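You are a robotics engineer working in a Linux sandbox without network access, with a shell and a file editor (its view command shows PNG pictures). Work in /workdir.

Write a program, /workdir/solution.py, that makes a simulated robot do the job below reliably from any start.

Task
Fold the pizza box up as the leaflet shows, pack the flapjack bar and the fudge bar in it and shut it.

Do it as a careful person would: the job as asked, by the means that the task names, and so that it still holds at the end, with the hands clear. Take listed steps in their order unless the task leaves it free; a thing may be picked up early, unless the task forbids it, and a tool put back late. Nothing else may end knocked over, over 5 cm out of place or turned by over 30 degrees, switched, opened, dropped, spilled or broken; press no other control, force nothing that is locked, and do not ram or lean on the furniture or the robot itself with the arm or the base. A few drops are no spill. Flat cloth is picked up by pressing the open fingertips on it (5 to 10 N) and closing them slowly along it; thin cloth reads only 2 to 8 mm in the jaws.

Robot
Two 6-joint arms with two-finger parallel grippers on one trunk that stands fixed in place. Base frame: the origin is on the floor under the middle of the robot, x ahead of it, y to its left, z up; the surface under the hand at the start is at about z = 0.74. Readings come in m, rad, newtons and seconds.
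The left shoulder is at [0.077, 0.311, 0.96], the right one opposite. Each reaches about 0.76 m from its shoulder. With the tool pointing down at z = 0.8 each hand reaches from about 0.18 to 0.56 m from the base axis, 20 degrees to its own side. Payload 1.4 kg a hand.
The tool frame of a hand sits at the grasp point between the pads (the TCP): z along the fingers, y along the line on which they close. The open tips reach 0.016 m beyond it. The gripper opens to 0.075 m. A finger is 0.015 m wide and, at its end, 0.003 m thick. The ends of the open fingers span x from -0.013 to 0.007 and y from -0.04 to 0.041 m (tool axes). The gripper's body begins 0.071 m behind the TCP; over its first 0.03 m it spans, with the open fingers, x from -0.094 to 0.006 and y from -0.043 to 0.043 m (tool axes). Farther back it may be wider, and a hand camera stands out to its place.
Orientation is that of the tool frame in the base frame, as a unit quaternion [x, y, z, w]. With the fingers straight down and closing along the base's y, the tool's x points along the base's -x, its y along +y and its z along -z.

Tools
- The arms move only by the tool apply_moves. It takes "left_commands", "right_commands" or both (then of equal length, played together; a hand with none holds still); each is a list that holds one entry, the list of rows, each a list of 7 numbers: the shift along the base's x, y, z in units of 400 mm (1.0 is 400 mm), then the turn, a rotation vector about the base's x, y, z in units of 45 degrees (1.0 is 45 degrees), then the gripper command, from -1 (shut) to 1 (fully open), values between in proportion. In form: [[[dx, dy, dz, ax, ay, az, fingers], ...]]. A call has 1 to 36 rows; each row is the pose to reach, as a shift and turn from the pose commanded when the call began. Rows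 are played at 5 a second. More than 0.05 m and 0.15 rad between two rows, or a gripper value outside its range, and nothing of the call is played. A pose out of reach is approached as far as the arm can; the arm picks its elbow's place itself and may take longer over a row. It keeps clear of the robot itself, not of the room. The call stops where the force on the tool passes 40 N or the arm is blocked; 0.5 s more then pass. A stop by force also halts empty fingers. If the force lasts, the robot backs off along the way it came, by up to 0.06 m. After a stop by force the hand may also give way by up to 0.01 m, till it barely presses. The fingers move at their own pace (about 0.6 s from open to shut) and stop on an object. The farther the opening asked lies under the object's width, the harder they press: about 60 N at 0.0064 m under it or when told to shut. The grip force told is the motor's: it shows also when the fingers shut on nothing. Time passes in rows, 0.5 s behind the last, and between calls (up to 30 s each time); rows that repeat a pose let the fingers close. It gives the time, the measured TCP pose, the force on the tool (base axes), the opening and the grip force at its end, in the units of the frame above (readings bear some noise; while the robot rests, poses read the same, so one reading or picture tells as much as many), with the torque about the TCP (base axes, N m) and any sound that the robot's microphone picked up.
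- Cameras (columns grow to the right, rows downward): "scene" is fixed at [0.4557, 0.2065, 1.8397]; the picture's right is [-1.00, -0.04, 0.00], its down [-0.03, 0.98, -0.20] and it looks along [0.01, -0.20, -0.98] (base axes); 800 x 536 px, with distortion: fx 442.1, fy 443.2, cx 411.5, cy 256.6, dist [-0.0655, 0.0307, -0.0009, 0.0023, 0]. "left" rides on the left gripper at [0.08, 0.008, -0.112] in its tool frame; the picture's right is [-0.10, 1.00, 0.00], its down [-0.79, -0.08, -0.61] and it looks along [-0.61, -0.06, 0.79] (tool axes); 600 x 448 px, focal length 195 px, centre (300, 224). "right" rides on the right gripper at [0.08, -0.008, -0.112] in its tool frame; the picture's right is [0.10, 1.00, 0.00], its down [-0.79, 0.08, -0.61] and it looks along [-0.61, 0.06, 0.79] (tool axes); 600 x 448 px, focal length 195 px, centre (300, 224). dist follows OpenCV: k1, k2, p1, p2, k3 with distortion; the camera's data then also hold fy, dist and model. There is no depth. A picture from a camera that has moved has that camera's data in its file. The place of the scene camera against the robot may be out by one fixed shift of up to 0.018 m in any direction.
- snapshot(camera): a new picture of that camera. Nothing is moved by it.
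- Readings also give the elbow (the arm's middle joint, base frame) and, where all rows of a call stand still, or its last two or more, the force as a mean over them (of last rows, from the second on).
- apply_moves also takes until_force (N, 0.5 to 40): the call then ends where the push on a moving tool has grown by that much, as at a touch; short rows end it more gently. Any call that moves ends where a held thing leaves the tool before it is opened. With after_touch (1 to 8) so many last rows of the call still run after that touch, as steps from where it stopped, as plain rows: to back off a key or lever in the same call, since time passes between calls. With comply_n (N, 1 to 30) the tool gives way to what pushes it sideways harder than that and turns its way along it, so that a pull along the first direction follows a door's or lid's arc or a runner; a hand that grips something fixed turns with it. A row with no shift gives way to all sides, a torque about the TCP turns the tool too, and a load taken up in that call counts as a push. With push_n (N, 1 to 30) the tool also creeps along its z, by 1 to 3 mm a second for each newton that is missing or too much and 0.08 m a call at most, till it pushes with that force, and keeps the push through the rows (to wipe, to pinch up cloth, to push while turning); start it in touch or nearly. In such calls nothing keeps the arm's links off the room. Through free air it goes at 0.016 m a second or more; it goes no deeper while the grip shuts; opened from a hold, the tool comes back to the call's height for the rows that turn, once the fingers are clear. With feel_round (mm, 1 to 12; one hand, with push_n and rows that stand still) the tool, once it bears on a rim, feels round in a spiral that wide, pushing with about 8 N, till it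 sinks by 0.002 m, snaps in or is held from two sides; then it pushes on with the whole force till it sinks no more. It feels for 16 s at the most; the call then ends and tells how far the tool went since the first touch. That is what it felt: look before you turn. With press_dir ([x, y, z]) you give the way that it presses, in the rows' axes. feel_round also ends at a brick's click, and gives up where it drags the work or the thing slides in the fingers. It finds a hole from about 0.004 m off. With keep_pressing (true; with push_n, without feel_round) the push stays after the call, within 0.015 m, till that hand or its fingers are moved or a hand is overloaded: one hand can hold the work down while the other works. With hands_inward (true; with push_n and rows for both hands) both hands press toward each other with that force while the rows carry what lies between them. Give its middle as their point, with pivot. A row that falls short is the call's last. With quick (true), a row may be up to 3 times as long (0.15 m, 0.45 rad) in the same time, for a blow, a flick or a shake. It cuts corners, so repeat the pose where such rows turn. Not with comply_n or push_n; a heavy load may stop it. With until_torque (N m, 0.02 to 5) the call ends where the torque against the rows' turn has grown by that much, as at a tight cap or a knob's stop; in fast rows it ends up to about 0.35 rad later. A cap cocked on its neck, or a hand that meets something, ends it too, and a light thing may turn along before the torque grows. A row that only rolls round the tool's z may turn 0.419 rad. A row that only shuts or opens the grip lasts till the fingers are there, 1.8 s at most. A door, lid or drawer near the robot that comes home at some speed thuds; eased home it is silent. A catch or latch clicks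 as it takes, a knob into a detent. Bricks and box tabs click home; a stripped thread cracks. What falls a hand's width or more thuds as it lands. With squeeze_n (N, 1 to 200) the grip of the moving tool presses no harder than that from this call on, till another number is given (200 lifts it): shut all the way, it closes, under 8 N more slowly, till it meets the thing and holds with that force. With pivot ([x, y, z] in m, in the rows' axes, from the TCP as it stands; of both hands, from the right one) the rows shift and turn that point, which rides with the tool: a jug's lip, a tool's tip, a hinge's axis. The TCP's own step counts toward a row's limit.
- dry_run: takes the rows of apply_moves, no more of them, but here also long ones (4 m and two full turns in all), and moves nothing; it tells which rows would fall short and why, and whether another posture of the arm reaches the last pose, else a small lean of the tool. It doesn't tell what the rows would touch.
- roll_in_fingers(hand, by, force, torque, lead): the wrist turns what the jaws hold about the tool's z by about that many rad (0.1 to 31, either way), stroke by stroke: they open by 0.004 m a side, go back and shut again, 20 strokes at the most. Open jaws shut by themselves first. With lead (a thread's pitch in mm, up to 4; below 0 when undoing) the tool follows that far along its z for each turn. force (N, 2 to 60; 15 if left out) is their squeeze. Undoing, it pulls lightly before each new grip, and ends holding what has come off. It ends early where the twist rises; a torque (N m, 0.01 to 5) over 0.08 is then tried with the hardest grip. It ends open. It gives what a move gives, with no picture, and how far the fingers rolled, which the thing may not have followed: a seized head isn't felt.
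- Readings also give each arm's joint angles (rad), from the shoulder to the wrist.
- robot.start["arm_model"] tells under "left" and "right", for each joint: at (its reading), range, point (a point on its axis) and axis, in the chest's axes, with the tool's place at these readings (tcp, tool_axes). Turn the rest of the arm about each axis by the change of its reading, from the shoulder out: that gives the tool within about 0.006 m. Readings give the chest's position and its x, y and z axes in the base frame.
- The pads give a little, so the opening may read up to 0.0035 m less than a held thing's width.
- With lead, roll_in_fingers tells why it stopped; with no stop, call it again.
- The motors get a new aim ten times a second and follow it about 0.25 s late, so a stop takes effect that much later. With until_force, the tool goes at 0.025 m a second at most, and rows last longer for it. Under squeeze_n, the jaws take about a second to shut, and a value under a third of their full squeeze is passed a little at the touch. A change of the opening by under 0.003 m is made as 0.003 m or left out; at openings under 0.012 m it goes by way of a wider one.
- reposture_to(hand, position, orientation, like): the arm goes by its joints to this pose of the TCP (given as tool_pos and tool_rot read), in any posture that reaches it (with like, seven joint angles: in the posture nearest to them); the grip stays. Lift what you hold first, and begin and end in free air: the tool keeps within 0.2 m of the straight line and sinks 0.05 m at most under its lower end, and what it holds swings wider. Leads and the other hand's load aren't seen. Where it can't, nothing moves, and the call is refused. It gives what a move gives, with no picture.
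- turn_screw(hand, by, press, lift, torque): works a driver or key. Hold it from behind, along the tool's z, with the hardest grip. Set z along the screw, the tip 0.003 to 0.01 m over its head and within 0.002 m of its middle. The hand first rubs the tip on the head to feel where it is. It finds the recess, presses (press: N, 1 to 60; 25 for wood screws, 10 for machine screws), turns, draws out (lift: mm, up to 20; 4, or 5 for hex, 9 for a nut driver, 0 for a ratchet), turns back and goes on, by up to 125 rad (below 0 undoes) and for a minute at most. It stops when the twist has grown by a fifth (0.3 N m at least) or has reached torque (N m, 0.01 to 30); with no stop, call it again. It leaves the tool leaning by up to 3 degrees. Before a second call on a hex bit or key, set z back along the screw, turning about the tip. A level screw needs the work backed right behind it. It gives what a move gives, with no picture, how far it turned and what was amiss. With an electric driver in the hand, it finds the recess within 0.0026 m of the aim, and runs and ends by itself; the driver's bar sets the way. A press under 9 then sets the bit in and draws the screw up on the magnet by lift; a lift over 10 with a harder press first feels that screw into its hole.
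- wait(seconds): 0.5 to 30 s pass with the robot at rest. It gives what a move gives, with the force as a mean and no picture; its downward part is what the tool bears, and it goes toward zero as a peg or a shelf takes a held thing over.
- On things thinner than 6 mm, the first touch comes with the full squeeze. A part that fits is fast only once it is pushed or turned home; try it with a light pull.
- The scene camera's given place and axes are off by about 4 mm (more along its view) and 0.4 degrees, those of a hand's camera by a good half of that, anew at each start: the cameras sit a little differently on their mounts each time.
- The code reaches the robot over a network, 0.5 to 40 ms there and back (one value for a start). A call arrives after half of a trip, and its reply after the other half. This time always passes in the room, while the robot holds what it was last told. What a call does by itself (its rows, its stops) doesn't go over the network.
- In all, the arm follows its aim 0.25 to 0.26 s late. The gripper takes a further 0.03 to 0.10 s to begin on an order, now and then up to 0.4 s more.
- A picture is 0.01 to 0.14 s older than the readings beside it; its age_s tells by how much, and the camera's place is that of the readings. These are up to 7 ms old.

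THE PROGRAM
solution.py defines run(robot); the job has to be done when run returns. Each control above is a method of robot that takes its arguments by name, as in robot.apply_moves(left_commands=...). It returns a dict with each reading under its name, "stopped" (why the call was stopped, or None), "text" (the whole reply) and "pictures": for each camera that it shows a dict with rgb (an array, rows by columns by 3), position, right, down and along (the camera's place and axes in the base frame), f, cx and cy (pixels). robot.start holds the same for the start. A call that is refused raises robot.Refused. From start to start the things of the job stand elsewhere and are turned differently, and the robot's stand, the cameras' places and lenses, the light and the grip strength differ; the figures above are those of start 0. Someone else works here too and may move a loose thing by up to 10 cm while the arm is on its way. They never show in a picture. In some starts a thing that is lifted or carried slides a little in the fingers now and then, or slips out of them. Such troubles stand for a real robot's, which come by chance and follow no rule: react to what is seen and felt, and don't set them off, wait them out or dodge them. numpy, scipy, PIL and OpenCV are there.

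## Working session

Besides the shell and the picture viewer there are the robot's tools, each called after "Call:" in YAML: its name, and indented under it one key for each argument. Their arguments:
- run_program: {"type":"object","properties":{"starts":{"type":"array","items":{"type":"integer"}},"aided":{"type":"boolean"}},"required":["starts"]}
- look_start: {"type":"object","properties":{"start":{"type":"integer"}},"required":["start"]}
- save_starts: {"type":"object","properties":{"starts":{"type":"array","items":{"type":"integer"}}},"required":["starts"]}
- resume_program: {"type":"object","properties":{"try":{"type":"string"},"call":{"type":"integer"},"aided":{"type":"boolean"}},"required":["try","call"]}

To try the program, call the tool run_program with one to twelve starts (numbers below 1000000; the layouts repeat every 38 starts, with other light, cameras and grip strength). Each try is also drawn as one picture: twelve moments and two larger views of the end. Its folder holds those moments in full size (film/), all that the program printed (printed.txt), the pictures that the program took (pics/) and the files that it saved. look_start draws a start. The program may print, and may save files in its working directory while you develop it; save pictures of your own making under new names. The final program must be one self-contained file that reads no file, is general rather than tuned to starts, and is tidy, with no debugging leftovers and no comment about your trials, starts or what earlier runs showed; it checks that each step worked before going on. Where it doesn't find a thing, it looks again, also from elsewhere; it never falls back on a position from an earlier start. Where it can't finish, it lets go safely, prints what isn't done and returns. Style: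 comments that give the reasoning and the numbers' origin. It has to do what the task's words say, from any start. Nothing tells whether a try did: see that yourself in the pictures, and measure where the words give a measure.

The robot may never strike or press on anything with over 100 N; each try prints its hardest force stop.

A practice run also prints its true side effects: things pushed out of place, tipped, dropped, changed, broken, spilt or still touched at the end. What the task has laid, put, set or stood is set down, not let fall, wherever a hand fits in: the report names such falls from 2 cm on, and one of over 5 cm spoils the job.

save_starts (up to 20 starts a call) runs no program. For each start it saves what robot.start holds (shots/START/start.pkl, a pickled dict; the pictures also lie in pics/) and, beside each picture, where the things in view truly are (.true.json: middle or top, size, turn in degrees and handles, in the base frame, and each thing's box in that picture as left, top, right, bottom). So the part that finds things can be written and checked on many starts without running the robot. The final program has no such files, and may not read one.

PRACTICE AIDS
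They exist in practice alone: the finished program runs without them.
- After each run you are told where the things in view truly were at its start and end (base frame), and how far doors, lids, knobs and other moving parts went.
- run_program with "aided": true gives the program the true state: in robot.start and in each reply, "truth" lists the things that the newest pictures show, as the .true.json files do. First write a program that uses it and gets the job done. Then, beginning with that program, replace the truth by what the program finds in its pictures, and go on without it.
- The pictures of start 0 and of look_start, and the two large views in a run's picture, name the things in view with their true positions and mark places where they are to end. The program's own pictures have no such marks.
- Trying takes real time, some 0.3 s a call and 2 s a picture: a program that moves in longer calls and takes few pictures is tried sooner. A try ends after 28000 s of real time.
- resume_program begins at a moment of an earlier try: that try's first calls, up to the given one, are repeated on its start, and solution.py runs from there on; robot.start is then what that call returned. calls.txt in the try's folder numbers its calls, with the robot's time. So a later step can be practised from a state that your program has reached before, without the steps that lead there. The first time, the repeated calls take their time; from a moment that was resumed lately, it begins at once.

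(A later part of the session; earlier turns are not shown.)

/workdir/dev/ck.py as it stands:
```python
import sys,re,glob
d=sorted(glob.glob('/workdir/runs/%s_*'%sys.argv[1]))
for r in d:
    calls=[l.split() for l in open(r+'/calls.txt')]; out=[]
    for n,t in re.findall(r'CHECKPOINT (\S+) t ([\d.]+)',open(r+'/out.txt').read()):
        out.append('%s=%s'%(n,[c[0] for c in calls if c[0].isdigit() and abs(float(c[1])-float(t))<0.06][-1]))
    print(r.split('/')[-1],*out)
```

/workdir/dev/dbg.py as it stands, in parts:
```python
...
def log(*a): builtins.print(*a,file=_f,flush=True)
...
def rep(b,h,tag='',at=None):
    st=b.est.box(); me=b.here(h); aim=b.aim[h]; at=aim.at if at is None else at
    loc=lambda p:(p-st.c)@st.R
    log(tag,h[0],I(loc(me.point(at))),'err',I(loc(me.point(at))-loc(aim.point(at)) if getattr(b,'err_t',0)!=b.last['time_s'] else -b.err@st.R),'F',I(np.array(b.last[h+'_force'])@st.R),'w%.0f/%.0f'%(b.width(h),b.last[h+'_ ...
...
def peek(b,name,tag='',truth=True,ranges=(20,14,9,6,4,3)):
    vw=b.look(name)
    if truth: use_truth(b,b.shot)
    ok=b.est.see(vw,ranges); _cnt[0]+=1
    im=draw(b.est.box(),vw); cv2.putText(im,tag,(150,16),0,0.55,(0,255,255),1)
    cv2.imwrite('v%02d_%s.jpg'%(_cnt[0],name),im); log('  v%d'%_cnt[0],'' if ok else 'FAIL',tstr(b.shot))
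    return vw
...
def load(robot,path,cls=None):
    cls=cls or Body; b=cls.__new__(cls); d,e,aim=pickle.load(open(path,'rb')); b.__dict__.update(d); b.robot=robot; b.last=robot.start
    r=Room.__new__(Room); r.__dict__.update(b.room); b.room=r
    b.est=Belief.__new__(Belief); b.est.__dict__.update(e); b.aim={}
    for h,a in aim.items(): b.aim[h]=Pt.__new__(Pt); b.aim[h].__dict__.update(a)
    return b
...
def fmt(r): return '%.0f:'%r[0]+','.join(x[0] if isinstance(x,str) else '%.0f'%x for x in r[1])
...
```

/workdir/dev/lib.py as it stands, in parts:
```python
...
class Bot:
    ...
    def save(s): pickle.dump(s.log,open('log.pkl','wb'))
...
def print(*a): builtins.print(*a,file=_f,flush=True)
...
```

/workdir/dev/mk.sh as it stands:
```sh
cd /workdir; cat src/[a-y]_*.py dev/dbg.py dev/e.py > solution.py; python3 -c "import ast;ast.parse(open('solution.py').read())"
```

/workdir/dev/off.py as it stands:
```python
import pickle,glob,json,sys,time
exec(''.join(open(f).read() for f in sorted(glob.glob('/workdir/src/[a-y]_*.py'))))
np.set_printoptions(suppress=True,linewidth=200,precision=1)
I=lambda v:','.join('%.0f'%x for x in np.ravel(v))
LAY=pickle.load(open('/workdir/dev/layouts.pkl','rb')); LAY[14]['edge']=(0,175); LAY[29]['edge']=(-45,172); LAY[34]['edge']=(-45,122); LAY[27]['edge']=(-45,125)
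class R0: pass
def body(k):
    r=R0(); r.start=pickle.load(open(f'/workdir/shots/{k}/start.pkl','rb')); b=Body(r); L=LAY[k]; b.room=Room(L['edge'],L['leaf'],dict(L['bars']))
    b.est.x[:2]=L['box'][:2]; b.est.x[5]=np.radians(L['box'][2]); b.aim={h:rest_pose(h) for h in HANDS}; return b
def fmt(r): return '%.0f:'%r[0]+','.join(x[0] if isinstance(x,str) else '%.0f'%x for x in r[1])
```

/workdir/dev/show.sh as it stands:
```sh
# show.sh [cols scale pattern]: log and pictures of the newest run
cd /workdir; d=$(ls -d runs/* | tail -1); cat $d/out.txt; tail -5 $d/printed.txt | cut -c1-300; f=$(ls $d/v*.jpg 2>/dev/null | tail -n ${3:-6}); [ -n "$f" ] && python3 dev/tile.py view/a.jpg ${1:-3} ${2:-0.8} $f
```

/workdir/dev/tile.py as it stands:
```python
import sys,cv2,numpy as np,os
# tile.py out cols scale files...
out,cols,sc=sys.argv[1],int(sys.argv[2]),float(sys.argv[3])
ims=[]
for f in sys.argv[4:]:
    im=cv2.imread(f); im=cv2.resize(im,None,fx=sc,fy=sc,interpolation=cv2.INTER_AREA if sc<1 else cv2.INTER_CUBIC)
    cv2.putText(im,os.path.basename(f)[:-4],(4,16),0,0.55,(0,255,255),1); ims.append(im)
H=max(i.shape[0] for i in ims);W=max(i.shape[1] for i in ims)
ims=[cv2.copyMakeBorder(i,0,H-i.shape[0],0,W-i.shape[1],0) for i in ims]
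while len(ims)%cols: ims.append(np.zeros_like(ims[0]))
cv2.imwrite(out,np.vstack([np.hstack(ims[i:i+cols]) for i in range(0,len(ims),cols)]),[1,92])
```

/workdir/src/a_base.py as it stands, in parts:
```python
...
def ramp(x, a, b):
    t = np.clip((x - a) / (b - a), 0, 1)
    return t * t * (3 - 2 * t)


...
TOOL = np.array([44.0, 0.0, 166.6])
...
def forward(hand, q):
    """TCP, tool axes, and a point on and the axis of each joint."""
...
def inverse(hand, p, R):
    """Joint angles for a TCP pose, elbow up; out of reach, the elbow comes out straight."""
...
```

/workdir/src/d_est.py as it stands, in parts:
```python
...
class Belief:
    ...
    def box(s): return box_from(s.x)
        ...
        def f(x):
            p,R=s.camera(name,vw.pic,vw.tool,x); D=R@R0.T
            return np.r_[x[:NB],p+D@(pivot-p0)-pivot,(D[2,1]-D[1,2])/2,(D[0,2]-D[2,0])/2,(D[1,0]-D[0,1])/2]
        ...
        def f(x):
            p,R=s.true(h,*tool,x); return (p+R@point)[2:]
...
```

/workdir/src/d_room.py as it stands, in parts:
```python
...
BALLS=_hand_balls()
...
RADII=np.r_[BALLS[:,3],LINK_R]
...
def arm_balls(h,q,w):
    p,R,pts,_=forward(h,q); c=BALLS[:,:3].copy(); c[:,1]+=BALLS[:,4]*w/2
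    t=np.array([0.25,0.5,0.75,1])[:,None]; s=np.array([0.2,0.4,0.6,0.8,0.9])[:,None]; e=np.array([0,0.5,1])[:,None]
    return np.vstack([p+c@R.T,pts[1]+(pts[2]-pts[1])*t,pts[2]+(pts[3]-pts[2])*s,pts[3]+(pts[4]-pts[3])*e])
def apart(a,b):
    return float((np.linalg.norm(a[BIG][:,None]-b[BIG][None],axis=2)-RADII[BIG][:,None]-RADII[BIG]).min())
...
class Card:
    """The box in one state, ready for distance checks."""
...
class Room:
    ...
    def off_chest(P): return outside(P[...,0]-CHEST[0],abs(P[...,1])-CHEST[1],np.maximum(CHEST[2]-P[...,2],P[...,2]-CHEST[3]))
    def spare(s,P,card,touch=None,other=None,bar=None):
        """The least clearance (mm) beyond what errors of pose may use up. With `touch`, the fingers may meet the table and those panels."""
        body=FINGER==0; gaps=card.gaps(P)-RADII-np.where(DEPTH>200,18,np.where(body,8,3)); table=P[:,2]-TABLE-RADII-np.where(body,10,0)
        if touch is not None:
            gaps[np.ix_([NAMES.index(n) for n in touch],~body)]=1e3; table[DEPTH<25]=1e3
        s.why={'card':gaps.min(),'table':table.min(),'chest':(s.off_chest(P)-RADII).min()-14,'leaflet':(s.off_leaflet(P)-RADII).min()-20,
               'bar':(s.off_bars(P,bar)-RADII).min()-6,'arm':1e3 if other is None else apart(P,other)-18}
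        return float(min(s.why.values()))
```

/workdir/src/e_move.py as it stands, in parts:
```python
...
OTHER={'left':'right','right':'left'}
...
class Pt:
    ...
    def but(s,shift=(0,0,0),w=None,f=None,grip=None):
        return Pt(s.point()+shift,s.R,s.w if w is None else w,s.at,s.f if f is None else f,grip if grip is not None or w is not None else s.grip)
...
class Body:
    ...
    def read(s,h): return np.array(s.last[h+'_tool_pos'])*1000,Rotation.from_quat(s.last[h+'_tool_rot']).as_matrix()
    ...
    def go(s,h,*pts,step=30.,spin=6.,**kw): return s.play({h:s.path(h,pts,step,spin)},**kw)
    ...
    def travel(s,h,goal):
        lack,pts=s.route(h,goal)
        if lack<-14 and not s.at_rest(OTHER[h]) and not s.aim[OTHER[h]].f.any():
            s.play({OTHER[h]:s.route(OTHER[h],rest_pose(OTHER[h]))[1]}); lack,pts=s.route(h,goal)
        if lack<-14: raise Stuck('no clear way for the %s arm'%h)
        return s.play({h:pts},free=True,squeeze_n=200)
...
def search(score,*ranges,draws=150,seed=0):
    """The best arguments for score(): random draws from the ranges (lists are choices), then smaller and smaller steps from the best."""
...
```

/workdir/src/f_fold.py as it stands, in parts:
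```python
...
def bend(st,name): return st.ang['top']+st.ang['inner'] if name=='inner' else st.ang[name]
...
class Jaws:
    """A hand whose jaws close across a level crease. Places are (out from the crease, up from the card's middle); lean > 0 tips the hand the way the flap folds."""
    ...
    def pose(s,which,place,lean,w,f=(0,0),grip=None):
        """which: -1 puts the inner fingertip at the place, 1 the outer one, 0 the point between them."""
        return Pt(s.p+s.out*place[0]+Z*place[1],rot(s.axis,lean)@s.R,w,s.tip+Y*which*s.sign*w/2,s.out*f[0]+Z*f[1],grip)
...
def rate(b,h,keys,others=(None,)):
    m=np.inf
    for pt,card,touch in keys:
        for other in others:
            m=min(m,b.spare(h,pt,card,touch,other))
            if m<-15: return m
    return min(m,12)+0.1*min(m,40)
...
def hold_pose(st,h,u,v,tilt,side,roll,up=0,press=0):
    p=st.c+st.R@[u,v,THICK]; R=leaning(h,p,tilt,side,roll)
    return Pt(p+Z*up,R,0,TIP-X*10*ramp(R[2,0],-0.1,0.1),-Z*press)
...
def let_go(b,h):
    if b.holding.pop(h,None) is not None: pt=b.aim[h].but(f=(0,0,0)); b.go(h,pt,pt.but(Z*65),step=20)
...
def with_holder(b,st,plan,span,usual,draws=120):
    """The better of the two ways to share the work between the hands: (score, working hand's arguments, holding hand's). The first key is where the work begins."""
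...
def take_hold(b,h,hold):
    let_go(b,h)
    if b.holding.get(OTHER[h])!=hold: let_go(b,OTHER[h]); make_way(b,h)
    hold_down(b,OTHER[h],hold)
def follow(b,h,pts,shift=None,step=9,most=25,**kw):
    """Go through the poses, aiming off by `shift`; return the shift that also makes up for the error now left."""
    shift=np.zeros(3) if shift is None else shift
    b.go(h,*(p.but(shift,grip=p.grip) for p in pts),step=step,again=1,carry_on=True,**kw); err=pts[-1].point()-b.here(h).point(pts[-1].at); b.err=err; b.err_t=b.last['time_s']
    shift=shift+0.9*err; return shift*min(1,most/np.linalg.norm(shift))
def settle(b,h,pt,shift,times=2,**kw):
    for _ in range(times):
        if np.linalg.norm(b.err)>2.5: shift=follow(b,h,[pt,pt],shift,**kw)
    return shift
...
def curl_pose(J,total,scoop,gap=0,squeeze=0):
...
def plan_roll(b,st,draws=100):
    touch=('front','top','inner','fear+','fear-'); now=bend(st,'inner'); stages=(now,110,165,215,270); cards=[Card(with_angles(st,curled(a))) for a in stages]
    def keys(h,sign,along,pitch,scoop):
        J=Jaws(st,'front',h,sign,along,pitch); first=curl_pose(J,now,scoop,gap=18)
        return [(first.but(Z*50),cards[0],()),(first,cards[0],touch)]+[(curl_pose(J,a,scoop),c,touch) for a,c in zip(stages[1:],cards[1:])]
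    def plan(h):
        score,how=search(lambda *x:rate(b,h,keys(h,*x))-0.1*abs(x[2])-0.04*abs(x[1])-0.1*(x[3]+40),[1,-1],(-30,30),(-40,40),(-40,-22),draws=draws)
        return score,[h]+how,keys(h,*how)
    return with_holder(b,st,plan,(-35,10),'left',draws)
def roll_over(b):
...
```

```bash
cd /workdir && cat > dev/t12.py <<'E'
exec(open('/workdir/dev/off.py').read())
D=pickle.load(open('/workdir/runs/042_start26/dry.pkl','rb'))
nm=lambda i:I(BALLS[i,:4]) if i<len(BALLS) else 'link%d'%(i-len(BALLS))
res=[];body=[];free=[]
for h,held,seq,text in D:
    m=re.search(r'would fall short: row ([\d, ]+) \(row (\d+): ([^;]*);',text)
    k,why=(int(m.group(2))-2,m.group(3)[-9:]) if m else (33,'free')
    if k<1: continue
    A=arm_balls(h,inverse(h,*seq[k][:2]),seq[k][2]); B=arm_balls(OTHER[h],*held)
    d=np.linalg.norm(A[:,None]-B[None],axis=2)-RADII[:,None]-RADII; i,j=np.unravel_index(d.argmin(),d.shape)
    c=Room.off_chest(A)-RADII
    if why=='other arm': res.append((d.min(),nm(i),nm(j),seq[k][2],held[1]))
    elif 'body' in why: body.append((c.min(),nm(c.argmin()),I(A[c.argmin()]),I(seq[k][0]),seq[k][2]))
    else: free.append((why,d.min(),c.min()))
pc=lambda v:np.percentile(v,[0,10,25,50,75,90,100])
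print(len(res),pc([r[0] for r in res])); print(len(body),pc([r[0] for r in body])); print(len(free),set(f[0] for f in free),pc([f[1] for f in free]),pc([f[2] for f in free]))
for r in sorted(res)[-16:]: print('%.0f'%r[0],*r[1:4],'%.0f'%r[4])
for r in sorted(body)[::4]+sorted(body)[-10:]: print('%.0f'%r[0],*r[1:])
E
python3 dev/t12.py
```

```text
213 [-40.5 -21.6 -16.5  -2.3  18.8  42.1  81.4]
150 [-20.1  -8.   -1.7  10.4  18.9  26.2  70.9]
50 {'free'} [-32.7 -24.1 -16.5  -8.4   9.4  72.7 542. ] [ -0.   78.2  99.9 107.1 114.5 116.5 119.1]
46 link11 -10,28,-74,15 0.0 0
47 -57,-28,-74,15 link11 0.0 0
47 -10,28,-74,15 80,0,-118,27 30.0 0
47 80,0,-118,27 link11 0.0 0
49 -10,28,-74,15 80,0,-118,27 0.0 0
50 -10,28,-74,15 link11 0.0 75
56 link11 link9 0.0 0
57 -84,-12,-57,12 link11 75.0 0
58 link11 link11 0.0 0
60 -80,28,-74,15 -10,-28,-74,15 30.0 0
62 -64,-12,-57,12 -80,-28,-74,15 30.0 0
62 link11 80,0,-118,27 0.0 0
67 -33,-28,-74,15 link11 0.0 0
68 -10,28,-74,15 link11 0.0 75
79 -57,28,-74,15 link11 30.0 75
81 -80,-28,-74,15 link11 0.0 0
-20 80,0,-118,27 169,-90,856 257,-39,756 0.0
-15 80,0,-118,27 161,-11,870 265,-4,772 75.0
-13 80,0,-118,27 167,-44,872 284,17,818 30.0
-11 80,0,-118,27 172,327,871 217,445,806 0.0
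-8 80,0,-118,27 181,40,860 248,136,778 75.0
-5 80,0,-118,27 184,-374,857 270,-434,761 0.0
-4 -2,8,-31,8 165,365,859 206,346,828 75.0
-4 1,-4,-1,4 162,315,807 175,354,800 75.0
-3 -6,12,-57,12 171,361,822 194,299,786 75.0
-2 80,0,-118,27 116,-135,883 199,-78,781 75.0
-1 80,0,-118,27 88,15,884 190,-48,806 30.0
-1 -6,-12,-57,12 173,75,857 211,116,806 75.0
0 -1,-6,-20,6 162,396,860 171,397,841 0.0
1 -6,12,-57,12 175,55,858 189,-4,813 75.0
2 -2,8,-31,8 171,99,860 206,60,843 75.0
4 -6,-12,-57,12 178,326,860 205,387,826 75.0
5 -1,6,-20,6 173,154,860 178,132,842 30.0
7 -10,28,-74,15 184,-83,843 245,-96,794 0.0
9 -6,-12,-57,12 180,-285,870 203,-257,817 30.0
11 -10,-28,-74,15 188,304,844 182,353,782 0.0
12 -10,-28,-74,15 189,-133,840 200,-64,802 0.0
13 80,0,-118,27 148,-60,898 245,22,833 30.0
14 -44,-8,-31,8 180,8,870 206,23,820 30.0
15 -10,28,-74,15 179,-62,883 244,-72,838 0.0
15 -10,-28,-74,15 192,338,836 212,389,777 0.0
16 -80,28,-74,15 193,-55,863 244,-118,785 0.0
17 -10,-28,-74,15 194,-394,857 224,-354,795 30.0
18 -4,-9,-43,9 184,186,874 215,207,841 30.0
19 80,0,-118,27 182,420,886 218,308,806 0.0
20 80,0,-118,27 163,423,891 218,318,812 30.0
21 -6,12,-57,12 190,-142,876 228,-133,826 30.0
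22 80,0,-118,27 180,290,904 218,396,816 0.0
24 -6,12,-57,12 185,31,886 227,22,840 30.0
25 -18,6,-20,6 193,-397,860 206,-421,839 30.0
27 -10,28,-74,15 191,159,888 212,114,825 0.0
31 -2,8,-31,8 200,391,865 206,373,839 0.0
43 -2,-8,-31,8 199,-424,860 205,-422,829 0.0
59 -57,-28,-74,15 182,444,904 187,473,811 0.0
31 -2,8,-31,8 200,391,865 206,373,839 0.0
32 80,0,-118,27 107,248,917 211,186,842 75.0
37 -1,6,-20,6 195,417,865 203,412,846 0.0
38 80,0,-118,27 204,322,907 202,415,799 0.0
43 -2,-8,-31,8 199,-424,860 205,-422,829 0.0
45 -10,-28,-74,15 193,-440,868 229,-417,801 0.0
45 -26,-12,-57,12 196,422,892 198,470,843 30.0
48 0,5,-10,5 213,403,863 215,366,840 75.0
59 -57,-28,-74,15 182,444,904 187,473,811 0.0
71 3,-2,14,2 187,-458,814 183,-467,825 0.0
```

```bash
cd /workdir && cat > dev/t13.py <<'E'
exec(open('/workdir/dev/off.py').read())
from scipy.optimize import least_squares
D=pickle.load(open('/workdir/runs/042_start26/dry.pkl','rb'))
S=[]
def fr(h,q,w):
    p,R,pts,_=forward(h,q); return p,R,pts,w
for h,held,seq,text in D:
    m=re.search(r'would fall short: row ([\d, ]+) \(row (\d+): ([^;]*); short by ([\d.]+) m and ([\d.]+)',text)
    if not m or m.group(3)[-9:]!='other arm': continue
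    k=int(m.group(2))-2
    if k<1: continue
    sh=float(m.group(4))*1000; t=np.clip(1-sh/7,0,1)
    p=seq[k-1][0]+(seq[k][0]-seq[k-1][0])*0.5
    S.append((fr(h,inverse(h,p,seq[k][1]),seq[k][2]),fr(OTHER[h],*held),sh,float(m.group(5)),h))
print(np.percentile([s[2] for s in S],[0,25,50,75,100]),np.percentile([s[3] for s in S],[0,25,50,75,100]))
P=[np.array([s[i][0] for s in S]) for i in(0,1)]; R=[np.array([s[i][1] for s in S]) for i in(0,1)]; J=[np.array([s[i][2] for s in S]) for i in(0,1)]
# wrist/gripper centre distances
for nm,loc in(('tcp',[0,0,0]),('body',[-44,0,-80]),('mid',[-44,0,-120]),('wrist',-TOOL),('cam',[80,0,-112])):
    d=np.linalg.norm((P[0]+R[0]@np.array(loc,float))-(P[1]+R[1]@np.array(loc,float)),axis=1); print(nm,np.percentile(d,[0,5,25,50,75,100]))
def model(x,K):
    C=x[:4*K].reshape(K,4); L=x[4*K:]
    def balls(i):
        a=P[i][:,None]+np.einsum('nij,kj->nki',R[i],C[:,:3]); j=J[i]
        return np.concatenate([a,np.stack([j[:,3]+(j[:,4]-j[:,3])*0.5,j[:,3],j[:,2]+(j[:,3]-j[:,2])*0.75,j[:,2]+(j[:,3]-j[:,2])*0.5],1)],1),np.r_[C[:,3],L]
    (A,r),(B,_)=balls(0),balls(1)
    return (np.linalg.norm(A[:,:,None]-B[:,None],axis=3)-r[:,None]-r).reshape(len(A),-1)
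dice=np.random.default_rng(0)
for K in(4,6,8):
    best=None
    for t in range(8):
        C0=np.array([[-44,0,-80,50],[80,0,-112,30],[-44,0,-166,45],[-5,0,-5,15],[-30,0,-40,25],[30,0,-115,20],[-70,0,-70,30],[-44,0,-125,35]],float)[:K]+dice.normal(size=(K,4))*8*(t>0)
        x=x0=np.r_[C0.ravel(),[40]*4]
        for T in(8,3,1):
            f=lambda x:np.r_[-T*np.log(np.exp(-np.clip(model(x,K),-200,600)/T).sum(1)+1e-200),(x-x0)*0.05]
            r=least_squares(f,x,loss='soft_l1',f_scale=4,max_nfev=40); x=r.x
        if best is None or r.cost<best[0]: best=(r.cost,x)
    x=best[1]; print(K,best[0],np.percentile(model(x,K).min(1),[0,5,25,50,75,95,100])); print(x[:4*K].reshape(K,4),x[4*K:])
E
timeout 550 python3 dev/t13.py
```

```text
[ 3.  4.  6.  8. 10.] [0. 0. 0. 0. 0.]
tcp [ 34.5  46.   82.8 113.3 155.8 241.2]
body [ 45.4  64.5  96.5 120.4 146.6 240.1]
mid [ 82.8  93.1 111.6 129.4 149.  244.9]
wrist [116.8 123.7 132.2 141.3 154.3 250.8]
cam [ 25.4  64.6 146.9 217.1 282.4 403.1]
4 4885.554383512084 [-26.1 -16.6  -6.1  -0.    5.9  21.5  52.7]
[[ -44.1    4.4 -131.3   52.8]
 [ 138.4   -0.6 -132.7  -11.5]
 [ -47.2   -2.7 -197.8   69.1]
 [ -63.6  -56.3    3.2   25.9]] [68.5  4.7 46.5 47.5]
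6 3616.14079512394 [-33.6 -13.1  -4.5   0.4   4.5  13.2  41.9]
[[ -44.8    2.1 -164.8   64.7]
 [  95.9    7.2 -103.2   -5.2]
 [-190.6   22.9 -322.6   -4.5]
 [ -70.6  -58.2  -17.9   24.3]
 [  -2.    51.2  -47.7    3.8]
 [  51.8  -88.6  -24.2   13.4]] [69.7 51.  41.4 50.6]
8 3127.0634863703044 [-27.1 -12.2  -3.5  -0.2   4.1  14.1  33. ]
[[   2.   -54.4  -90.4    9.2]
 [ 126.8    1.5 -110.8    4.5]
 [ -78.5   35.7 -177.8   30.3]
 [ -59.8  -96.5  -31.2   19.9]
 [ -28.4   66.8  -88.5   17.6]
 [ -27.    -6.7 -183.9   53.3]
 [ -90.8   -0.8  -73.6   17.7]
 [ -96.1  -22.6 -158.3   18.5]] [49.6 30.8 35.7 40. ]
```

```bash
cd /workdir && cat > dev/t14.py <<'E'
exec(open('/workdir/dev/off.py').read())
D=pickle.load(open('/workdir/runs/042_start26/dry.pkl','rb'))
nm=lambda i:I(BALLS[i,:4]) if i<len(BALLS) else 'link%d'%(i-len(BALLS))
def seg(a,b,n=8): return a+(b-a)*np.linspace(0,1,n)[:,None]
out=[]
for h,held,seq,text in D:
    m=re.search(r'would fall short: row ([\d, ]+) \(row (\d+): ([^;]*); short by ([\d.]+) m and ([\d.]+)',text)
    if not m or m.group(3)[-9:]!='other arm': continue
    k=int(m.group(2))-2
    if k<1: continue
    q=inverse(h,*seq[k][:2]); A=arm_balls(h,q,seq[k][2]); B=arm_balls(OTHER[h],*held)
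    d=np.linalg.norm(A[:,None]-B[None],axis=2)-RADII[:,None]-RADII; i,j=np.unravel_index(d.argmin(),d.shape)
    F=[forward(h,q),forward(OTHER[h],held[0])]
    def dist(f):
        a,b=f(F[0]),f(F[1]); return np.linalg.norm(a[:,None]-b[None],axis=2).min()
    out.append((d.min(),dist(lambda f:f[2][4:5]),dist(lambda f:seg(f[2][3],f[2][4])),dist(lambda f:np.vstack([seg(f[2][2],f[2][3]),seg(f[2][3],f[2][4])])),
      dist(lambda f:np.vstack([seg(f[2][2],f[2][3]),seg(f[2][3],f[2][4]),seg(f[2][4],f[2][4]+f[1][:,2]*90)])),nm(i),nm(j),I(np.degrees(q)),I(np.degrees(held[0]))))
O=np.array([o[:5] for o in out])
for c in range(5): print(np.percentile(O[:,c],[0,5,25,50,75,95,100]))
for c in(1,2,3,4):
  for th in(125,135,145,155):
    s=O[:,c]>th; print(c,th,s.sum(),np.percentile(O[s,0],[50,75,90,100]) if s.any() else '')
for o in sorted(o for o in out if o[4]>135)[-14:]: print(I(o[:5]),*o[5:])
E
python3 dev/t14.py
```

```text
[-40.5 -29.1 -16.5  -2.3  18.8  49.3  81.4]
[113.7 121.  129.4 138.4 151.3 193.9 247.3]
[ 88.4 118.3 128.1 134.9 145.7 189.3 236.6]
[ 65.4 116.1 127.2 134.1 145.5 189.3 225.3]
[ 39.   58.6  88.8 110.8 127.9 153.6 225.3]
1 125 184 [-0.3 20.5 44.8 81.4]
1 135 118 [ 7.5 31.5 47.9 81.4]
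1 145 77 [12.7 38.4 56.6 81.4]
1 155 47 [16.7 45.4 59.1 81.4]
2 125 176 [-0.3 19.9 45.4 81.4]
2 135 105 [ 7.7 31.4 49.6 81.4]
2 145 56 [ 9.8 39.1 60.8 81.4]
2 155 36 [15.5 43.9 59.5 81.4]
3 125 173 [-0.9 20.3 45.5 81.4]
3 135 102 [ 7.2 31.3 50.  81.4]
3 145 55 [ 8.  40.2 61.  81.4]
3 155 35 [15.7 44.6 59.9 81.4]
4 125 60 [31.5 46.6 60.2 81.4]
4 135 35 [37.4 56.8 65.1 81.4]
4 145 16 [44.9 63.5 73.4 81.4]
4 155 8 [44.9 62.9 79.9 81.4]
46,199,191,191,142 -84,-12,-57,12 link11 13,21,121,19,50,-82 46,53,70,66,115,-23
47,247,237,225,225 80,0,-118,27 link11 10,39,87,54,69,69 47,43,80,66,108,105
49,162,160,160,142 -10,28,-74,15 80,0,-118,27 27,4,131,8,100,17 44,44,77,54,103,71
50,150,142,142,139 -10,28,-74,15 link11 24,14,127,15,95,55 46,53,70,66,115,-23
56,156,137,137,137 link11 link9 24,22,100,43,95,-22 47,43,80,66,108,105
57,227,220,220,175 -84,-12,-57,12 link11 2,19,114,43,52,-61 55,51,72,60,116,-13
58,138,137,137,137 link11 link11 26,21,111,42,116,-44 44,44,77,54,103,71
60,147,147,147,145 -80,28,-74,15 -10,-28,-74,15 25,25,123,5,109,-23 44,44,77,54,103,71
62,166,165,165,155 -64,-12,-57,12 -80,-28,-74,15 36,1,129,52,106,51 53,34,112,-2,104,-88
62,148,148,148,148 link11 80,0,-118,27 26,18,123,21,105,12 44,44,77,54,103,71
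67,166,159,159,149 -33,-28,-74,15 link11 27,-15,142,42,99,34 61,38,96,33,114,-38
68,162,151,151,151 -10,28,-74,15 link11 18,29,111,5,76,14 46,53,70,66,115,-23
79,203,190,190,163 -57,28,-74,15 link11 12,39,91,52,57,-24 46,53,70,66,115,-23
81,210,207,205,170 -80,-28,-74,15 link11 4,22,117,41,56,-37 55,51,72,60,116,-13
```

```bash
cd /workdir && python3 - <<'E'
import re
s=open('src/d_room.py').read()
s=s.replace("'arm':1e3 if other is None else apart(P,other)-18}","'arm':1e3 if other is None else min(apart(P,other)-20,np.linalg.norm(P[-3:,None]-other[-3:],axis=2).min()-140)}")
open('src/d_room.py','w').write(s)
s=open('src/f_fold.py').read()
s=s.replace("return with_holder(b,st,plan,(-35,10),'left',draws)","return with_holder(b,st,plan,(-42,10),'left',draws)")
open('src/f_fold.py','w').write(s)
E
cat > dev/e.py <<'E'
def run(robot):
    b=load(robot,'/workdir/runs/040_start26/ck_nudged.pkl')
    r=plan_roll(b,b.est.box()); log('roll',fmt(r),I(r[2] or 0)); _,(*how,scoop),hold=r; h=how[0]; take_hold(b,h,hold)
    st=b.est.box(); b.travel(h,curl_pose(Jaws(st,'front',*how),bend(st,'inner'),scoop,gap=18).but(Z*50,f=(0,0,0))); peek(b,h)
    st=b.est.box(); J=Jaws(st,'front',*how); last=bend(st,'inner')
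    shift=follow(b,h,[curl_pose(J,last,scoop,gap=18).but(f=(0,0,0))],step=14)
    for a in(80,115,148,180,205):
        shift=follow(b,h,[curl_pose(J,t,scoop,squeeze=4*ramp(t,205,230)) for t in np.linspace(last,a,6)[1:]],shift*0.7,step=8 if a<100 else 3,most=12,squeeze_n=20); rep(b,h,str(a)); last=a
    peek(b,h); b.x=(how,scoop,shift); save(b,'205')
    # slide the closing jaws down over the wall
    for w,z,lean in((30,42,-10),(22,36,-5),(15,28,0),(9,20,0),(6,12,0)):
        pt=J.pose(1,(1.3,z),lean,w,(-2,-4),w-2); b.go(h,pt.but(shift*[1,1,0],grip=w-2),step=3,again=3,carry_on=True,squeeze_n=15); rep(b,h,str(w))
    peek(b,h)
    b.go(h,J.pose(0,(-3,20),0,30),J.pose(0,(-3,80),0,30),step=14,squeeze_n=200); peek(b,h)
E
sh dev/mk.sh
```

```text
(no output)
```

Call:
resume_program:
  try: "040_start26"
  call: 176
  aided: true

```text
start 26: the program ran to its end; ended at 419 s after 20 calls; force stops 3, the hardest at 40 N; side effects: stall box is still touched; stall box inner is still touched; picture: runs/043_start26/film.png
truly, at the start (base frame, m): pizza box middle [0.404, -0.175, 0.741], turned 175.0 degrees; flapjack bar middle [0.431, 0.183, 0.748], turned 121.0 degrees; pizza box inside top [0.404, -0.176, 0.743], turned 175.0 degrees; fudge bar middle [0.575, 0.191, 0.748], turned 79.0 degrees; pizza box right side middle [0.292, -0.164, 0.741], turned to -0.0 degrees (shut 90.0, open 0.0); pizza box right front ear middle [0.303, -0.047, 0.741], turned to -0.0 degrees (shut 90.0, open 0.0); pizza box right back ear middle [0.281, -0.281, 0.741], turned to 0.0 degrees (shut 90.0, open 0.0); pizza box front wall middle [0.416, -0.057, 0.741], turned to -0.0 degrees (shut 90.0, open 0.0); pizza box wall top middle [0.419, -0.027, 0.741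], turned to -0.0 degrees (shut 90.0, open 0.0); pizza box back wall middle [0.393, -0.292, 0.741], turned to -0.0 degrees (shut 90.0, open 0.0); pizza box inner wall middle [0.421, 0.002, 0.741], turned to -0.0 degrees (shut 90.0, open 0.0); pizza box left side middle [0.517, -0.185, 0.741], turned to 0.0 degrees (shut 90.0, open 0.0); pizza box left front ear middle [0.528, -0.068, 0.741], turned to -0.0 degrees (shut 90.0, open 0.0); pizza box right lid wing middle [0.28, -0.399, 0.741], turned to 0.0 degrees (shut 90.0, open 0.0); pizza box left back ear middle [0.506, -0.302, 0.741], turned to 0.0 degrees (shut 90.0, open 0.0); pizza box lid middle [0.382, -0.405, 0.741], turned to 0.0 degrees (shut 90.0, open 0.0)
truly, at the end (base frame, m): pizza box middle [0.397, -0.14, 0.742], turned -179.0 degrees; flapjack bar middle [0.431, 0.183, 0.748], turned 121.0 degrees; pizza box inside top [0.397, -0.142, 0.743], turned -179.0 degrees; fudge bar middle [0.575, 0.191, 0.748], turned 79.0 degrees; pizza box inner wall middle [0.396, -0.051, 0.801], turned to 55.6 degrees (shut 90.0, open 0.0); pizza box wall top middle [0.396, -0.025, 0.792], turned to 47.7 degrees (shut 90.0, open 0.0); pizza box front wall middle [0.396, -0.036, 0.765], turned to 62.0 degrees (shut 90.0, open 0.0); pizza box right side middle [0.31, -0.141, 0.768], turned to 88.7 degrees (shut 90.0, open 0.0); pizza box right front ear middle [0.339, -0.051, 0.769], turned to 87.3 degrees (shut 90.0, open 0.0); pizza box right back ear middle [0.34, -0.235, 0.769], turned to 78.8 degrees (shut 90.0, open 0.0); pizza box left front ear middle [0.455, -0.049, 0.769], turned to 86.5 degrees (shut 90.0, open 0.0); pizza box back wall middle [0.398, -0.258, 0.741], turned to -0.0 degrees (shut 90.0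, open 0.0); pizza box left back ear middle [0.457, -0.233, 0.769], turned to 79.0 degrees (shut 90.0, open 0.0); pizza box left side middle [0.485, -0.139, 0.768], turned to 87.2 degrees (shut 90.0, open 0.0); pizza box lid middle [0.4, -0.371, 0.741], turned to 0.0 degrees (shut 90.0, open 0.0); pizza box right lid wing middle [0.297, -0.376, 0.742], turned to 0.1 degrees (shut 90.0, open 0.0)
truly, parts that move: pizza box right side turns from 90 (shut) to 0 (open) degrees: -0 at the start, -0 to 161.4 on the way, 88.7 at the end; pizza box right front ear turns from 90 (shut) to 0 (open) degrees: -0 at the start, -74.2 to 148.8 on the way, 87.3 at the end; pizza box right back ear turns from 90 (shut) to 0 (open) degrees: 0 at the start, -74.5 to 142.1 on the way, 78.8 at the end; pizza box front wall turns from 90 (shut) to 0 (open) degrees: -0 at the start, -0.1 to 90.2 on the way, 62 at the end; pizza box wall top turns from 90 (shut) to 0 (open) degrees: -0 at the start, -0 to 78.8 on the way, 47.7 at the end; pizza box back wall turns from 90 (shut) to 0 (open) degrees: -0 at the start, -0.9 to 0.1 on the way, -0 at the end; pizza box inner wall turns from 90 (shut) to 0 (open) degrees: -0 at the start, -0 to 92.1 on the way, 55.6 at the end; pizza box left side turns from 90 (shut) to 0 (open) degrees: 0 at the start, 0 to 146.1 on the way, 87.2 at the end
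```

```bash
cd /workdir && sh dev/show.sh 2 1 4; python3 dev/ck.py 043; tail -12 runs/043*/calls.txt
```

```text
roll 13:l,1,13,-2,-40 -13,32,14,5,-47
hold r -19,30,1 err -6,-2,-1 F 0,1,20 w0/38 | top=12 inner=19 side+=92 side-=87 fear+=82 fear-=80 bear+=79 bear-=79 B399,-146,90
  v1  
80 l 158,16,52 err 2,2,-6 F 3,0,-4 w0/42 | front=13 top=28 inner=34
115 l 119,16,82 err 2,3,1 F 5,4,1 w18/0 | front=43 top=31 inner=37 side+=88 side-=85 fear+=84
148 l 77,16,81 err 0,2,2 F 6,6,2 w60/0 | front=68 top=35 inner=41 side-=83 fear+=87 fear-=85
180 l 59,15,57 err 0,1,-3 F 3,4,4 w57/1 | front=76 top=53 inner=50 fear-=92
205 l 61,15,43 err 2,1,-2 F 6,6,4 w40/1 | front=81 top=60 inner=60 side-=88 fear+=89 fear-=89
  v2  
CHECKPOINT 205 t 409.4
30 l 93,15,35 err 3,5,-8 F 0,-3,1 w28/4 | front=87 top=68 inner=68
   !! row 3 (left hand): the held thing left the tool; the commanded p []
22 l 93,16,35 err 3,6,-2 F -3,-6,5 w20/4 | front=88 top=76 inner=77
15 l 91,15,34 err 1,5,5 F 5,3,5 w14/8 | top=79 inner=89
9 l 88,15,34 err -2,5,13 F -4,-3,8 w13/14 | front=90 top=76 inner=92 fear-=91
6 l 88,14,34 err -2,4,21 F -2,-2,9 w13/12 | 
  v3  
  v4  front=62 top=48 inner=56 fear+=87 fear-=86 B397,-140,91
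043_start26 205=187
185 407.2 s apply_moves
186 409.4 s apply_moves
187 409.4 s snapshot
188 410.9 s apply_moves
189 412.6 s apply_moves
190 413.4 s apply_moves
191 414.7 s apply_moves
192 415.9 s apply_moves
193 417.0 s apply_moves
194 417.1 s snapshot
195 419.3 s apply_moves
196 419.3 s snapshot
```

View /workdir/view/a.jpg

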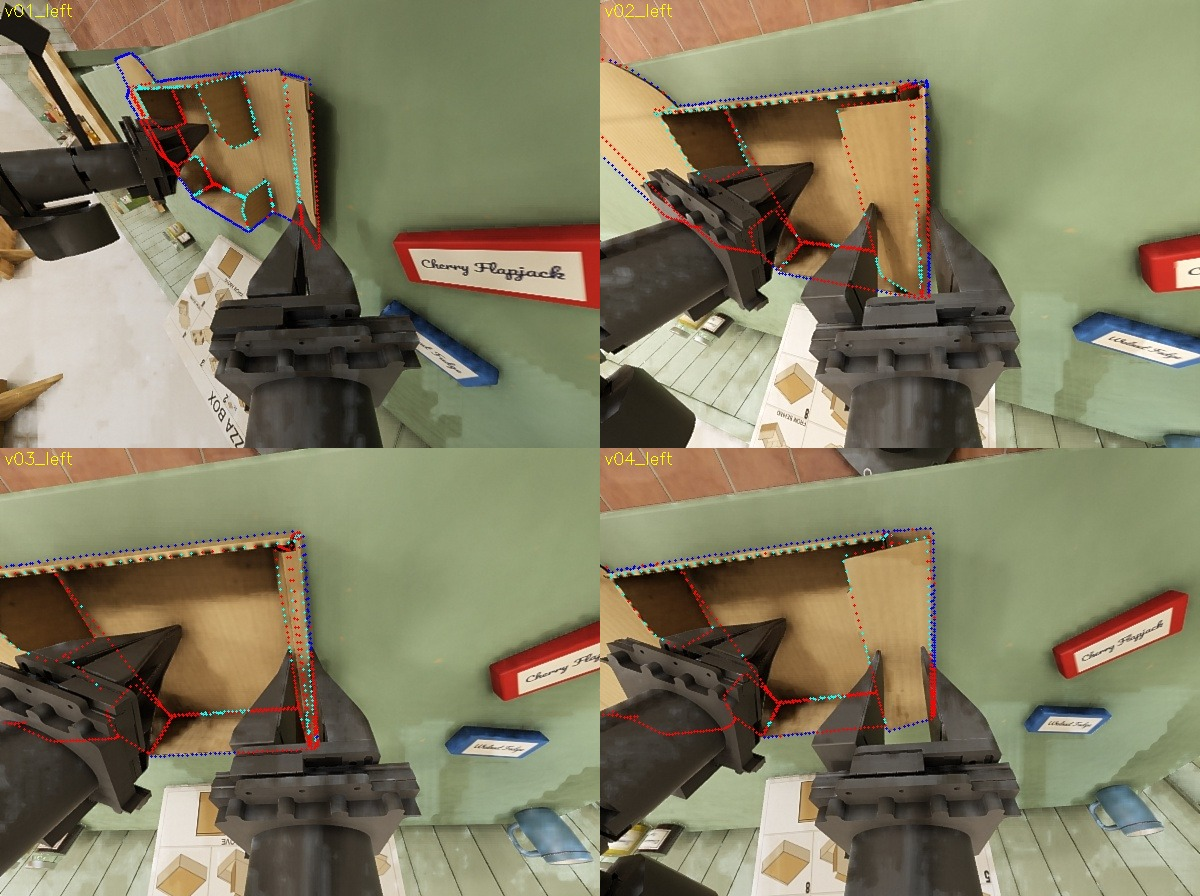

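```bash
cd /workdir && cat > dev/e.py <<'E'
def run(robot):
    b=load(robot,'/workdir/runs/043_start26/ck_205.pkl'); how,scoop,shift=b.x; h=how[0]; st=b.est.box(); J=Jaws(st,'front',*how)
    for w,z,lean in((32,36,-10),(24,26,-5),(17,18,0)):
        pt=J.pose(1,(1.3,z),lean,w,(-2,-8),w-2); b.go(h,pt.but(shift*[1,1,0],grip=w-2),step=3,again=3,carry_on=True,squeeze_n=15); rep(b,h,str(w))
    for sq,f in((15,8),(25,8),(45,8),(45,25),(20,25),(12,25),(7,25)):
        pt=J.pose(1,(1.3,16),0,9,(0,-f),0); b.go(h,pt,pt,pt,pt,step=3,again=1,carry_on=True,squeeze_n=sq); rep(b,h,'sq%d f%d'%(sq,f))
    peek(b,h); save(b,'held')
E
sh dev/mk.sh
```

```text
(no output)
```

Call:
resume_program:
  try: "043_start26"
  call: 187
  aided: true

```text
start 26: the program ran to its end; ended at 424 s after 11 calls; force stops 0; side effects: stall box is still touched; stall box front is still touched; stall box inner is still touched; picture: runs/044_start26/film.png
truly, at the start (base frame, m): pizza box middle [0.404, -0.175, 0.741], turned 175.0 degrees; flapjack bar middle [0.431, 0.183, 0.748], turned 121.0 degrees; pizza box inside top [0.404, -0.176, 0.743], turned 175.0 degrees; fudge bar middle [0.575, 0.191, 0.748], turned 79.0 degrees; pizza box right side middle [0.292, -0.164, 0.741], turned to -0.0 degrees (shut 90.0, open 0.0); pizza box right front ear middle [0.303, -0.047, 0.741], turned to -0.0 degrees (shut 90.0, open 0.0); pizza box right back ear middle [0.281, -0.281, 0.741], turned to 0.0 degrees (shut 90.0, open 0.0); pizza box front wall middle [0.416, -0.057, 0.741], turned to -0.0 degrees (shut 90.0, open 0.0); pizza box wall top middle [0.419, -0.027, 0.741], turned to -0.0 degrees (shut 90.0, open 0.0); pizza box back wall middle [0.393,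 -0.292, 0.741], turned to -0.0 degrees (shut 90.0, open 0.0); pizza box inner wall middle [0.421, 0.002, 0.741], turned to -0.0 degrees (shut 90.0, open 0.0); pizza box left side middle [0.517, -0.185, 0.741], turned to 0.0 degrees (shut 90.0, open 0.0); pizza box left front ear middle [0.528, -0.068, 0.741], turned to -0.0 degrees (shut 90.0, open 0.0); pizza box right lid wing middle [0.28, -0.399, 0.741], turned to 0.0 degrees (shut 90.0, open 0.0); pizza box left back ear middle [0.506, -0.302, 0.741], turned to 0.0 degrees (shut 90.0, open 0.0); pizza box lid middle [0.382, -0.405, 0.741], turned to 0.0 degrees (shut 90.0, open 0.0)
truly, at the end (base frame, m): pizza box middle [0.4, -0.145, 0.741], turned -180.0 degrees; flapjack bar middle [0.431, 0.183, 0.748], turned 121.0 degrees; pizza box inside top [0.4, -0.147, 0.743], turned -180.0 degrees; fudge bar middle [0.575, 0.191, 0.748], turned 79.0 degrees; pizza box inner wall middle [0.4, -0.06, 0.77], turned to 108.8 degrees (shut 90.0, open 0.0); pizza box front wall middle [0.4, -0.054, 0.768], turned to 89.9 degrees (shut 90.0, open 0.0); pizza box wall top middle [0.4, -0.057, 0.796], turned to 71.4 degrees (shut 90.0, open 0.0); pizza box right front ear middle [0.342, -0.057, 0.769], turned to 89.6 degrees (shut 90.0, open 0.0); pizza box right side middle [0.313, -0.146, 0.768], turned to 88.4 degrees (shut 90.0, open 0.0); pizza box right back ear middle [0.341, -0.239, 0.769], turned to 78.8 degrees (shut 90.0, open 0.0); pizza box back wall middle [0.4, -0.264, 0.741], turned to 0.0 degrees (shut 90.0, open 0.0); pizza box left back ear middle [0.458, -0.239, 0.769], turned to 79.0 degrees (shut 90.0, open 0.0); pizza box left side middle [0.487, -0.145, 0.768], turned to 88.4 degrees (shut 90.0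, open 0.0); pizza box lid middle [0.4, -0.377, 0.741], turned to -0.0 degrees (shut 90.0, open 0.0); pizza box right lid wing middle [0.297, -0.38, 0.742], turned to 0.1 degrees (shut 90.0, open 0.0); pizza box left lid wing middle [0.503, -0.38, 0.742], turned to 0.0 degrees (shut 90.0, open 0.0)
truly, parts that move: pizza box right side turns from 90 (shut) to 0 (open) degrees: -0 at the start, -0 to 92 on the way, 88.4 at the end; pizza box right front ear turns from 90 (shut) to 0 (open) degrees: -0 at the start, -0 to 89.9 on the way, 89.6 at the end; pizza box right back ear turns from 90 (shut) to 0 (open) degrees: 0 at the start, 0 to 78.8 on the way, 78.8 at the end; pizza box front wall turns from 90 (shut) to 0 (open) degrees: -0 at the start, -0 to 90.4 on the way, 89.9 at the end; pizza box wall top turns from 90 (shut) to 0 (open) degrees: -0 at the start, -0 to 84.7 on the way, 71.4 at the end; pizza box back wall turns from 90 (shut) to 0 (open) degrees: -0 at the start, -0 to -0 on the way, 0 at the end; pizza box inner wall turns from 90 (shut) to 0 (open) degrees: -0 at the start, -0 to 108.8 on the way, 108.8 at the end; pizza box left side turns from 90 (shut) to 0 (open) degrees: 0 at the start, 0 to 88.8 on the way, 88.4 at the end
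```

```bash
cd /workdir && sh dev/show.sh 2 1 4; python3 dev/ck.py 044
```

```text
32 l 94,15,29 err 4,6,-8 F 2,-1,4 w30/2 | front=87 top=71 inner=68 side+=89 side-=89 fear+=89 fear-=89 bear+=79 bear-=79 B400,-146,90
24 l 92,15,19 err 3,6,-8 F 6,6,4 w22/2 | front=88 top=84 inner=75
17 l 90,14,19 err 0,5,-1 F 4,2,8 w19/10 | inner=80
sq15 f8 l 89,13,18 err -4,-1,0 F -4,-4,8 w18/9 | 
sq25 f8 l 89,13,18 err -4,-1,0 F 3,2,6 w17/21 | top=80 inner=87
sq45 f8 l 90,13,18 err -3,-1,1 F -1,-2,8 w14/34 | front=90 top=72 inner=99
sq45 f25 l 94,15,16 err 1,1,-1 F -1,0,21 w9/39 | inner=109
sq20 f25 l 95,14,16 err 2,0,-1 F 0,2,22 w9/39 | 
sq12 f25 l 95,14,16 err 2,0,-1 F 0,1,23 w9/39 | 
sq7 f25 l 95,14,16 err 2,0,-1 F 0,1,22 w9/39 | 
  v1  
CHECKPOINT held t 423.5
044_start26 held=198
```

```bash
cd /workdir && cat > dev/e.py <<'E'
def run(robot):
    b=load(robot,'/workdir/runs/044_start26/ck_held.pkl'); how,scoop,shift=b.x; h=how[0]; g=OTHER[h]; st=b.est.box(); J=Jaws(st,'front',*how)
    card=Card(st); other=b.balls(h)
    pose=lambda v,*lean,up=0,press=0:hold_pose(st,g,86,v,*lean,up=52+up,press=press)
    r=search(lambda *x:rate(b,g,[(pose(*x),card,('top','inner','front','fear+','fear-')),(pose(*x,up=30),card,())],[other])-0.05*np.hypot(*x[1:3]),(-72,72),(-15,38),(-30,30),(-100,100),draws=300); log(fmt(r)); x=r[1]
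    let_go(b,g); b.travel(g,pose(*x,up=30)); peek(b,g); st=b.est.box()
    sh=follow(b,g,[pose(*x,up=6)]); sh=settle(b,g,pose(*x,up=6),sh); rep(b,g,'over')
    for f in(5,12,20,30):
        pt=pose(*x,press=f).but(sh*[1,1,0]); b.go(g,pt,pt,pt); rep(b,g,str(f)); rep(b,h)
    peek(b,h)
    pt=J.pose(1,(1.3,16),0,13); b.go(h,pt,pt,pt,squeeze_n=200); rep(b,h,'eased'); peek(b,h)
    pt=J.pose(1,(4,16),0,25); b.go(h,pt,pt,pt,squeeze_n=200); rep(b,h,'open'); 
    b.go(g,pose(*x,up=30)); peek(b,h)
E
sh dev/mk.sh
```

```text
(no output)
```

Call:
resume_program:
  try: "044_start26"
  call: 198
  aided: true

```text
start 26: the program ran to its end; ended at 442 s after 15 calls; force stops 0; side effects: none; picture: runs/045_start26/film.png
truly, at the start (base frame, m): pizza box middle [0.404, -0.175, 0.741], turned 175.0 degrees; flapjack bar middle [0.431, 0.183, 0.748], turned 121.0 degrees; pizza box inside top [0.404, -0.176, 0.743], turned 175.0 degrees; fudge bar middle [0.575, 0.191, 0.748], turned 79.0 degrees; pizza box right side middle [0.292, -0.164, 0.741], turned to -0.0 degrees (shut 90.0, open 0.0); pizza box right front ear middle [0.303, -0.047, 0.741], turned to -0.0 degrees (shut 90.0, open 0.0); pizza box right back ear middle [0.281, -0.281, 0.741], turned to 0.0 degrees (shut 90.0, open 0.0); pizza box front wall middle [0.416, -0.057, 0.741], turned to -0.0 degrees (shut 90.0, open 0.0); pizza box wall top middle [0.419, -0.027, 0.741], turned to -0.0 degrees (shut 90.0, open 0.0); pizza box back wall middle [0.393, -0.292, 0.741], turned to -0.0 degrees (shut 90.0, open 0.0); pizza box inner wall middle [0.421, 0.002, 0.741], turned to -0.0 degrees (shut 90.0, open 0.0); pizza box left side middle [0.517, -0.185, 0.741], turned to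 0.0 degrees (shut 90.0, open 0.0); pizza box left front ear middle [0.528, -0.068, 0.741], turned to -0.0 degrees (shut 90.0, open 0.0); pizza box right lid wing middle [0.28, -0.399, 0.741], turned to 0.0 degrees (shut 90.0, open 0.0); pizza box left back ear middle [0.506, -0.302, 0.741], turned to 0.0 degrees (shut 90.0, open 0.0); pizza box lid middle [0.382, -0.405, 0.741], turned to 0.0 degrees (shut 90.0, open 0.0)
truly, at the end (base frame, m): pizza box middle [0.4, -0.143, 0.742], turned -180.0 degrees; flapjack bar middle [0.431, 0.183, 0.748], turned 121.0 degrees; pizza box inside top [0.4, -0.144, 0.743], turned -180.0 degrees; fudge bar middle [0.575, 0.191, 0.748], turned 79.0 degrees; pizza box inner wall middle [0.4, -0.058, 0.768], turned to 88.1 degrees (shut 90.0, open 0.0); pizza box front wall middle [0.4, -0.051, 0.768], turned to 89.5 degrees (shut 90.0, open 0.0); pizza box wall top middle [0.4, -0.054, 0.794], turned to 91.1 degrees (shut 90.0, open 0.0); pizza box right front ear middle [0.342, -0.054, 0.768], turned to 89.6 degrees (shut 90.0, open 0.0); pizza box right side middle [0.313, -0.143, 0.768], turned to 89.3 degrees (shut 90.0, open 0.0); pizza box left side middle [0.487, -0.142, 0.768], turned to 89.3 degrees (shut 90.0, open 0.0); pizza box right back ear middle [0.342, -0.237, 0.768], turned to 78.6 degrees (shut 90.0, open 0.0); pizza box left back ear middle [0.458, -0.236, 0.768], turned to 78.9 degrees (shut 90.0, open 0.0); pizza box back wall middle [0.4, -0.261, 0.742], turned to -0.0 degrees (shut 90.0, open 0.0); pizza box lid middle [0.401, -0.374, 0.741], turned to 0.0 degrees (shut 90.0, open 0.0); pizza box right lid wing middle [0.298, -0.378, 0.742], turned to 0.1 degrees (shut 90.0, open 0.0); pizza box left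 lid wing middle [0.504, -0.377, 0.742], turned to 0.0 degrees (shut 90.0, open 0.0)
truly, parts that move: pizza box right side turns from 90 (shut) to 0 (open) degrees: -0 at the start, -0 to 89.3 on the way, 89.3 at the end; pizza box right front ear turns from 90 (shut) to 0 (open) degrees: -0 at the start, -0 to 89.9 on the way, 89.6 at the end; pizza box right back ear turns from 90 (shut) to 0 (open) degrees: 0 at the start, 0 to 78.8 on the way, 78.6 at the end; pizza box front wall turns from 90 (shut) to 0 (open) degrees: -0 at the start, -0 to 90.4 on the way, 89.5 at the end; pizza box wall top turns from 90 (shut) to 0 (open) degrees: -0 at the start, -0 to 91.1 on the way, 91.1 at the end; pizza box back wall turns from 90 (shut) to 0 (open) degrees: -0 at the start, -0.1 to -0 on the way, -0 at the end; pizza box inner wall turns from 90 (shut) to 0 (open) degrees: -0 at the start, -0 to 108.8 on the way, 88.1 at the end; pizza box left side turns from 90 (shut) to 0 (open) degrees: 0 at the start, 0 to 89.3 on the way, 89.3 at the end
```

```bash
cd /workdir && sh dev/show.sh 2 1 4
```

```text
-4:53,38,30,-75
  v1  front=90 top=76 inner=104 side+=89 side-=89 fear+=90 bear+=79 bear-=79 B400,-143,90
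over r 85,52,60 err -1,-1,0 F 2,0,2 w0/38 | 
5 r 84,53,56 err 0,-2,1 F -1,1,7 w0/38 | 
 l 93,14,2 err 3,1,-15 F -4,-1,19 w9/8 | 
12 r 84,54,55 err 0,-2,0 F -1,2,13 w0/39 | 
 l 93,14,2 err 3,1,-15 F -3,-2,18 w9/8 | 
20 r 83,53,53 err -1,-2,-2 F -3,3,20 w0/38 | top=77
 l 93,14,2 err 3,1,-15 F -2,-1,18 w9/8 | 
   !!  ['heard: click, click']
30 r 81,55,47 err -3,0,-8 F -3,5,29 w0/39 | top=80 inner=100
 l 93,14,2 err 3,1,-15 F -2,-2,18 w9/8 | 
  v2  
eased l 94,12,6 err 3,-2,-11 F -4,-5,-1 w13/1 | top=90 inner=89
  v3 FAIL 
open l 97,13,10 err 4,0,-7 F 2,1,0 w25/0 | 
  v4 FAIL 
```

```bash
cd /workdir && cat > dev/e.py <<'E'
def run(robot):
    b=load(robot,'/workdir/runs/043_start26/ck_205.pkl'); how,scoop,shift=b.x; h=how[0]; st=b.est.box(); J=Jaws(st,'front',*how)
    def go(w,z,lean,f,sq,grip=None,n=1,step=3):
        grip=w if grip is None else grip; pt=J.pose(1,(1.3,z),lean,w,(-1,-f),grip).but(shift*[1,1,0],grip=grip); b.go(h,*[pt]*n,step=step,again=3,carry_on=True,squeeze_n=sq); rep(b,h,'w%d z%d f%d sq%d'%(w,z,f,sq))
    go(34,32,-10,8,20); go(28,20,-5,10,20); go(22,14,0,12,20); go(17,12,0,12,20)
    go(9,12,0,0,55,0,n=5); save(b,'hard')
    go(9,12,0,0,200,9,n=4); go(9,12,0,10,200,9,n=2)
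    for k in range(2):
        go(13,14,0,0,200,n=2); go(13,32,0,0,200,step=8); go(9,32,0,0,8,0,n=4); go(9,8,0,12,8,0,step=4,n=2)
    go(25,14,0,0,200,n=2); peek(b,h)
E
sh dev/mk.sh
```

```text
(no output)
```

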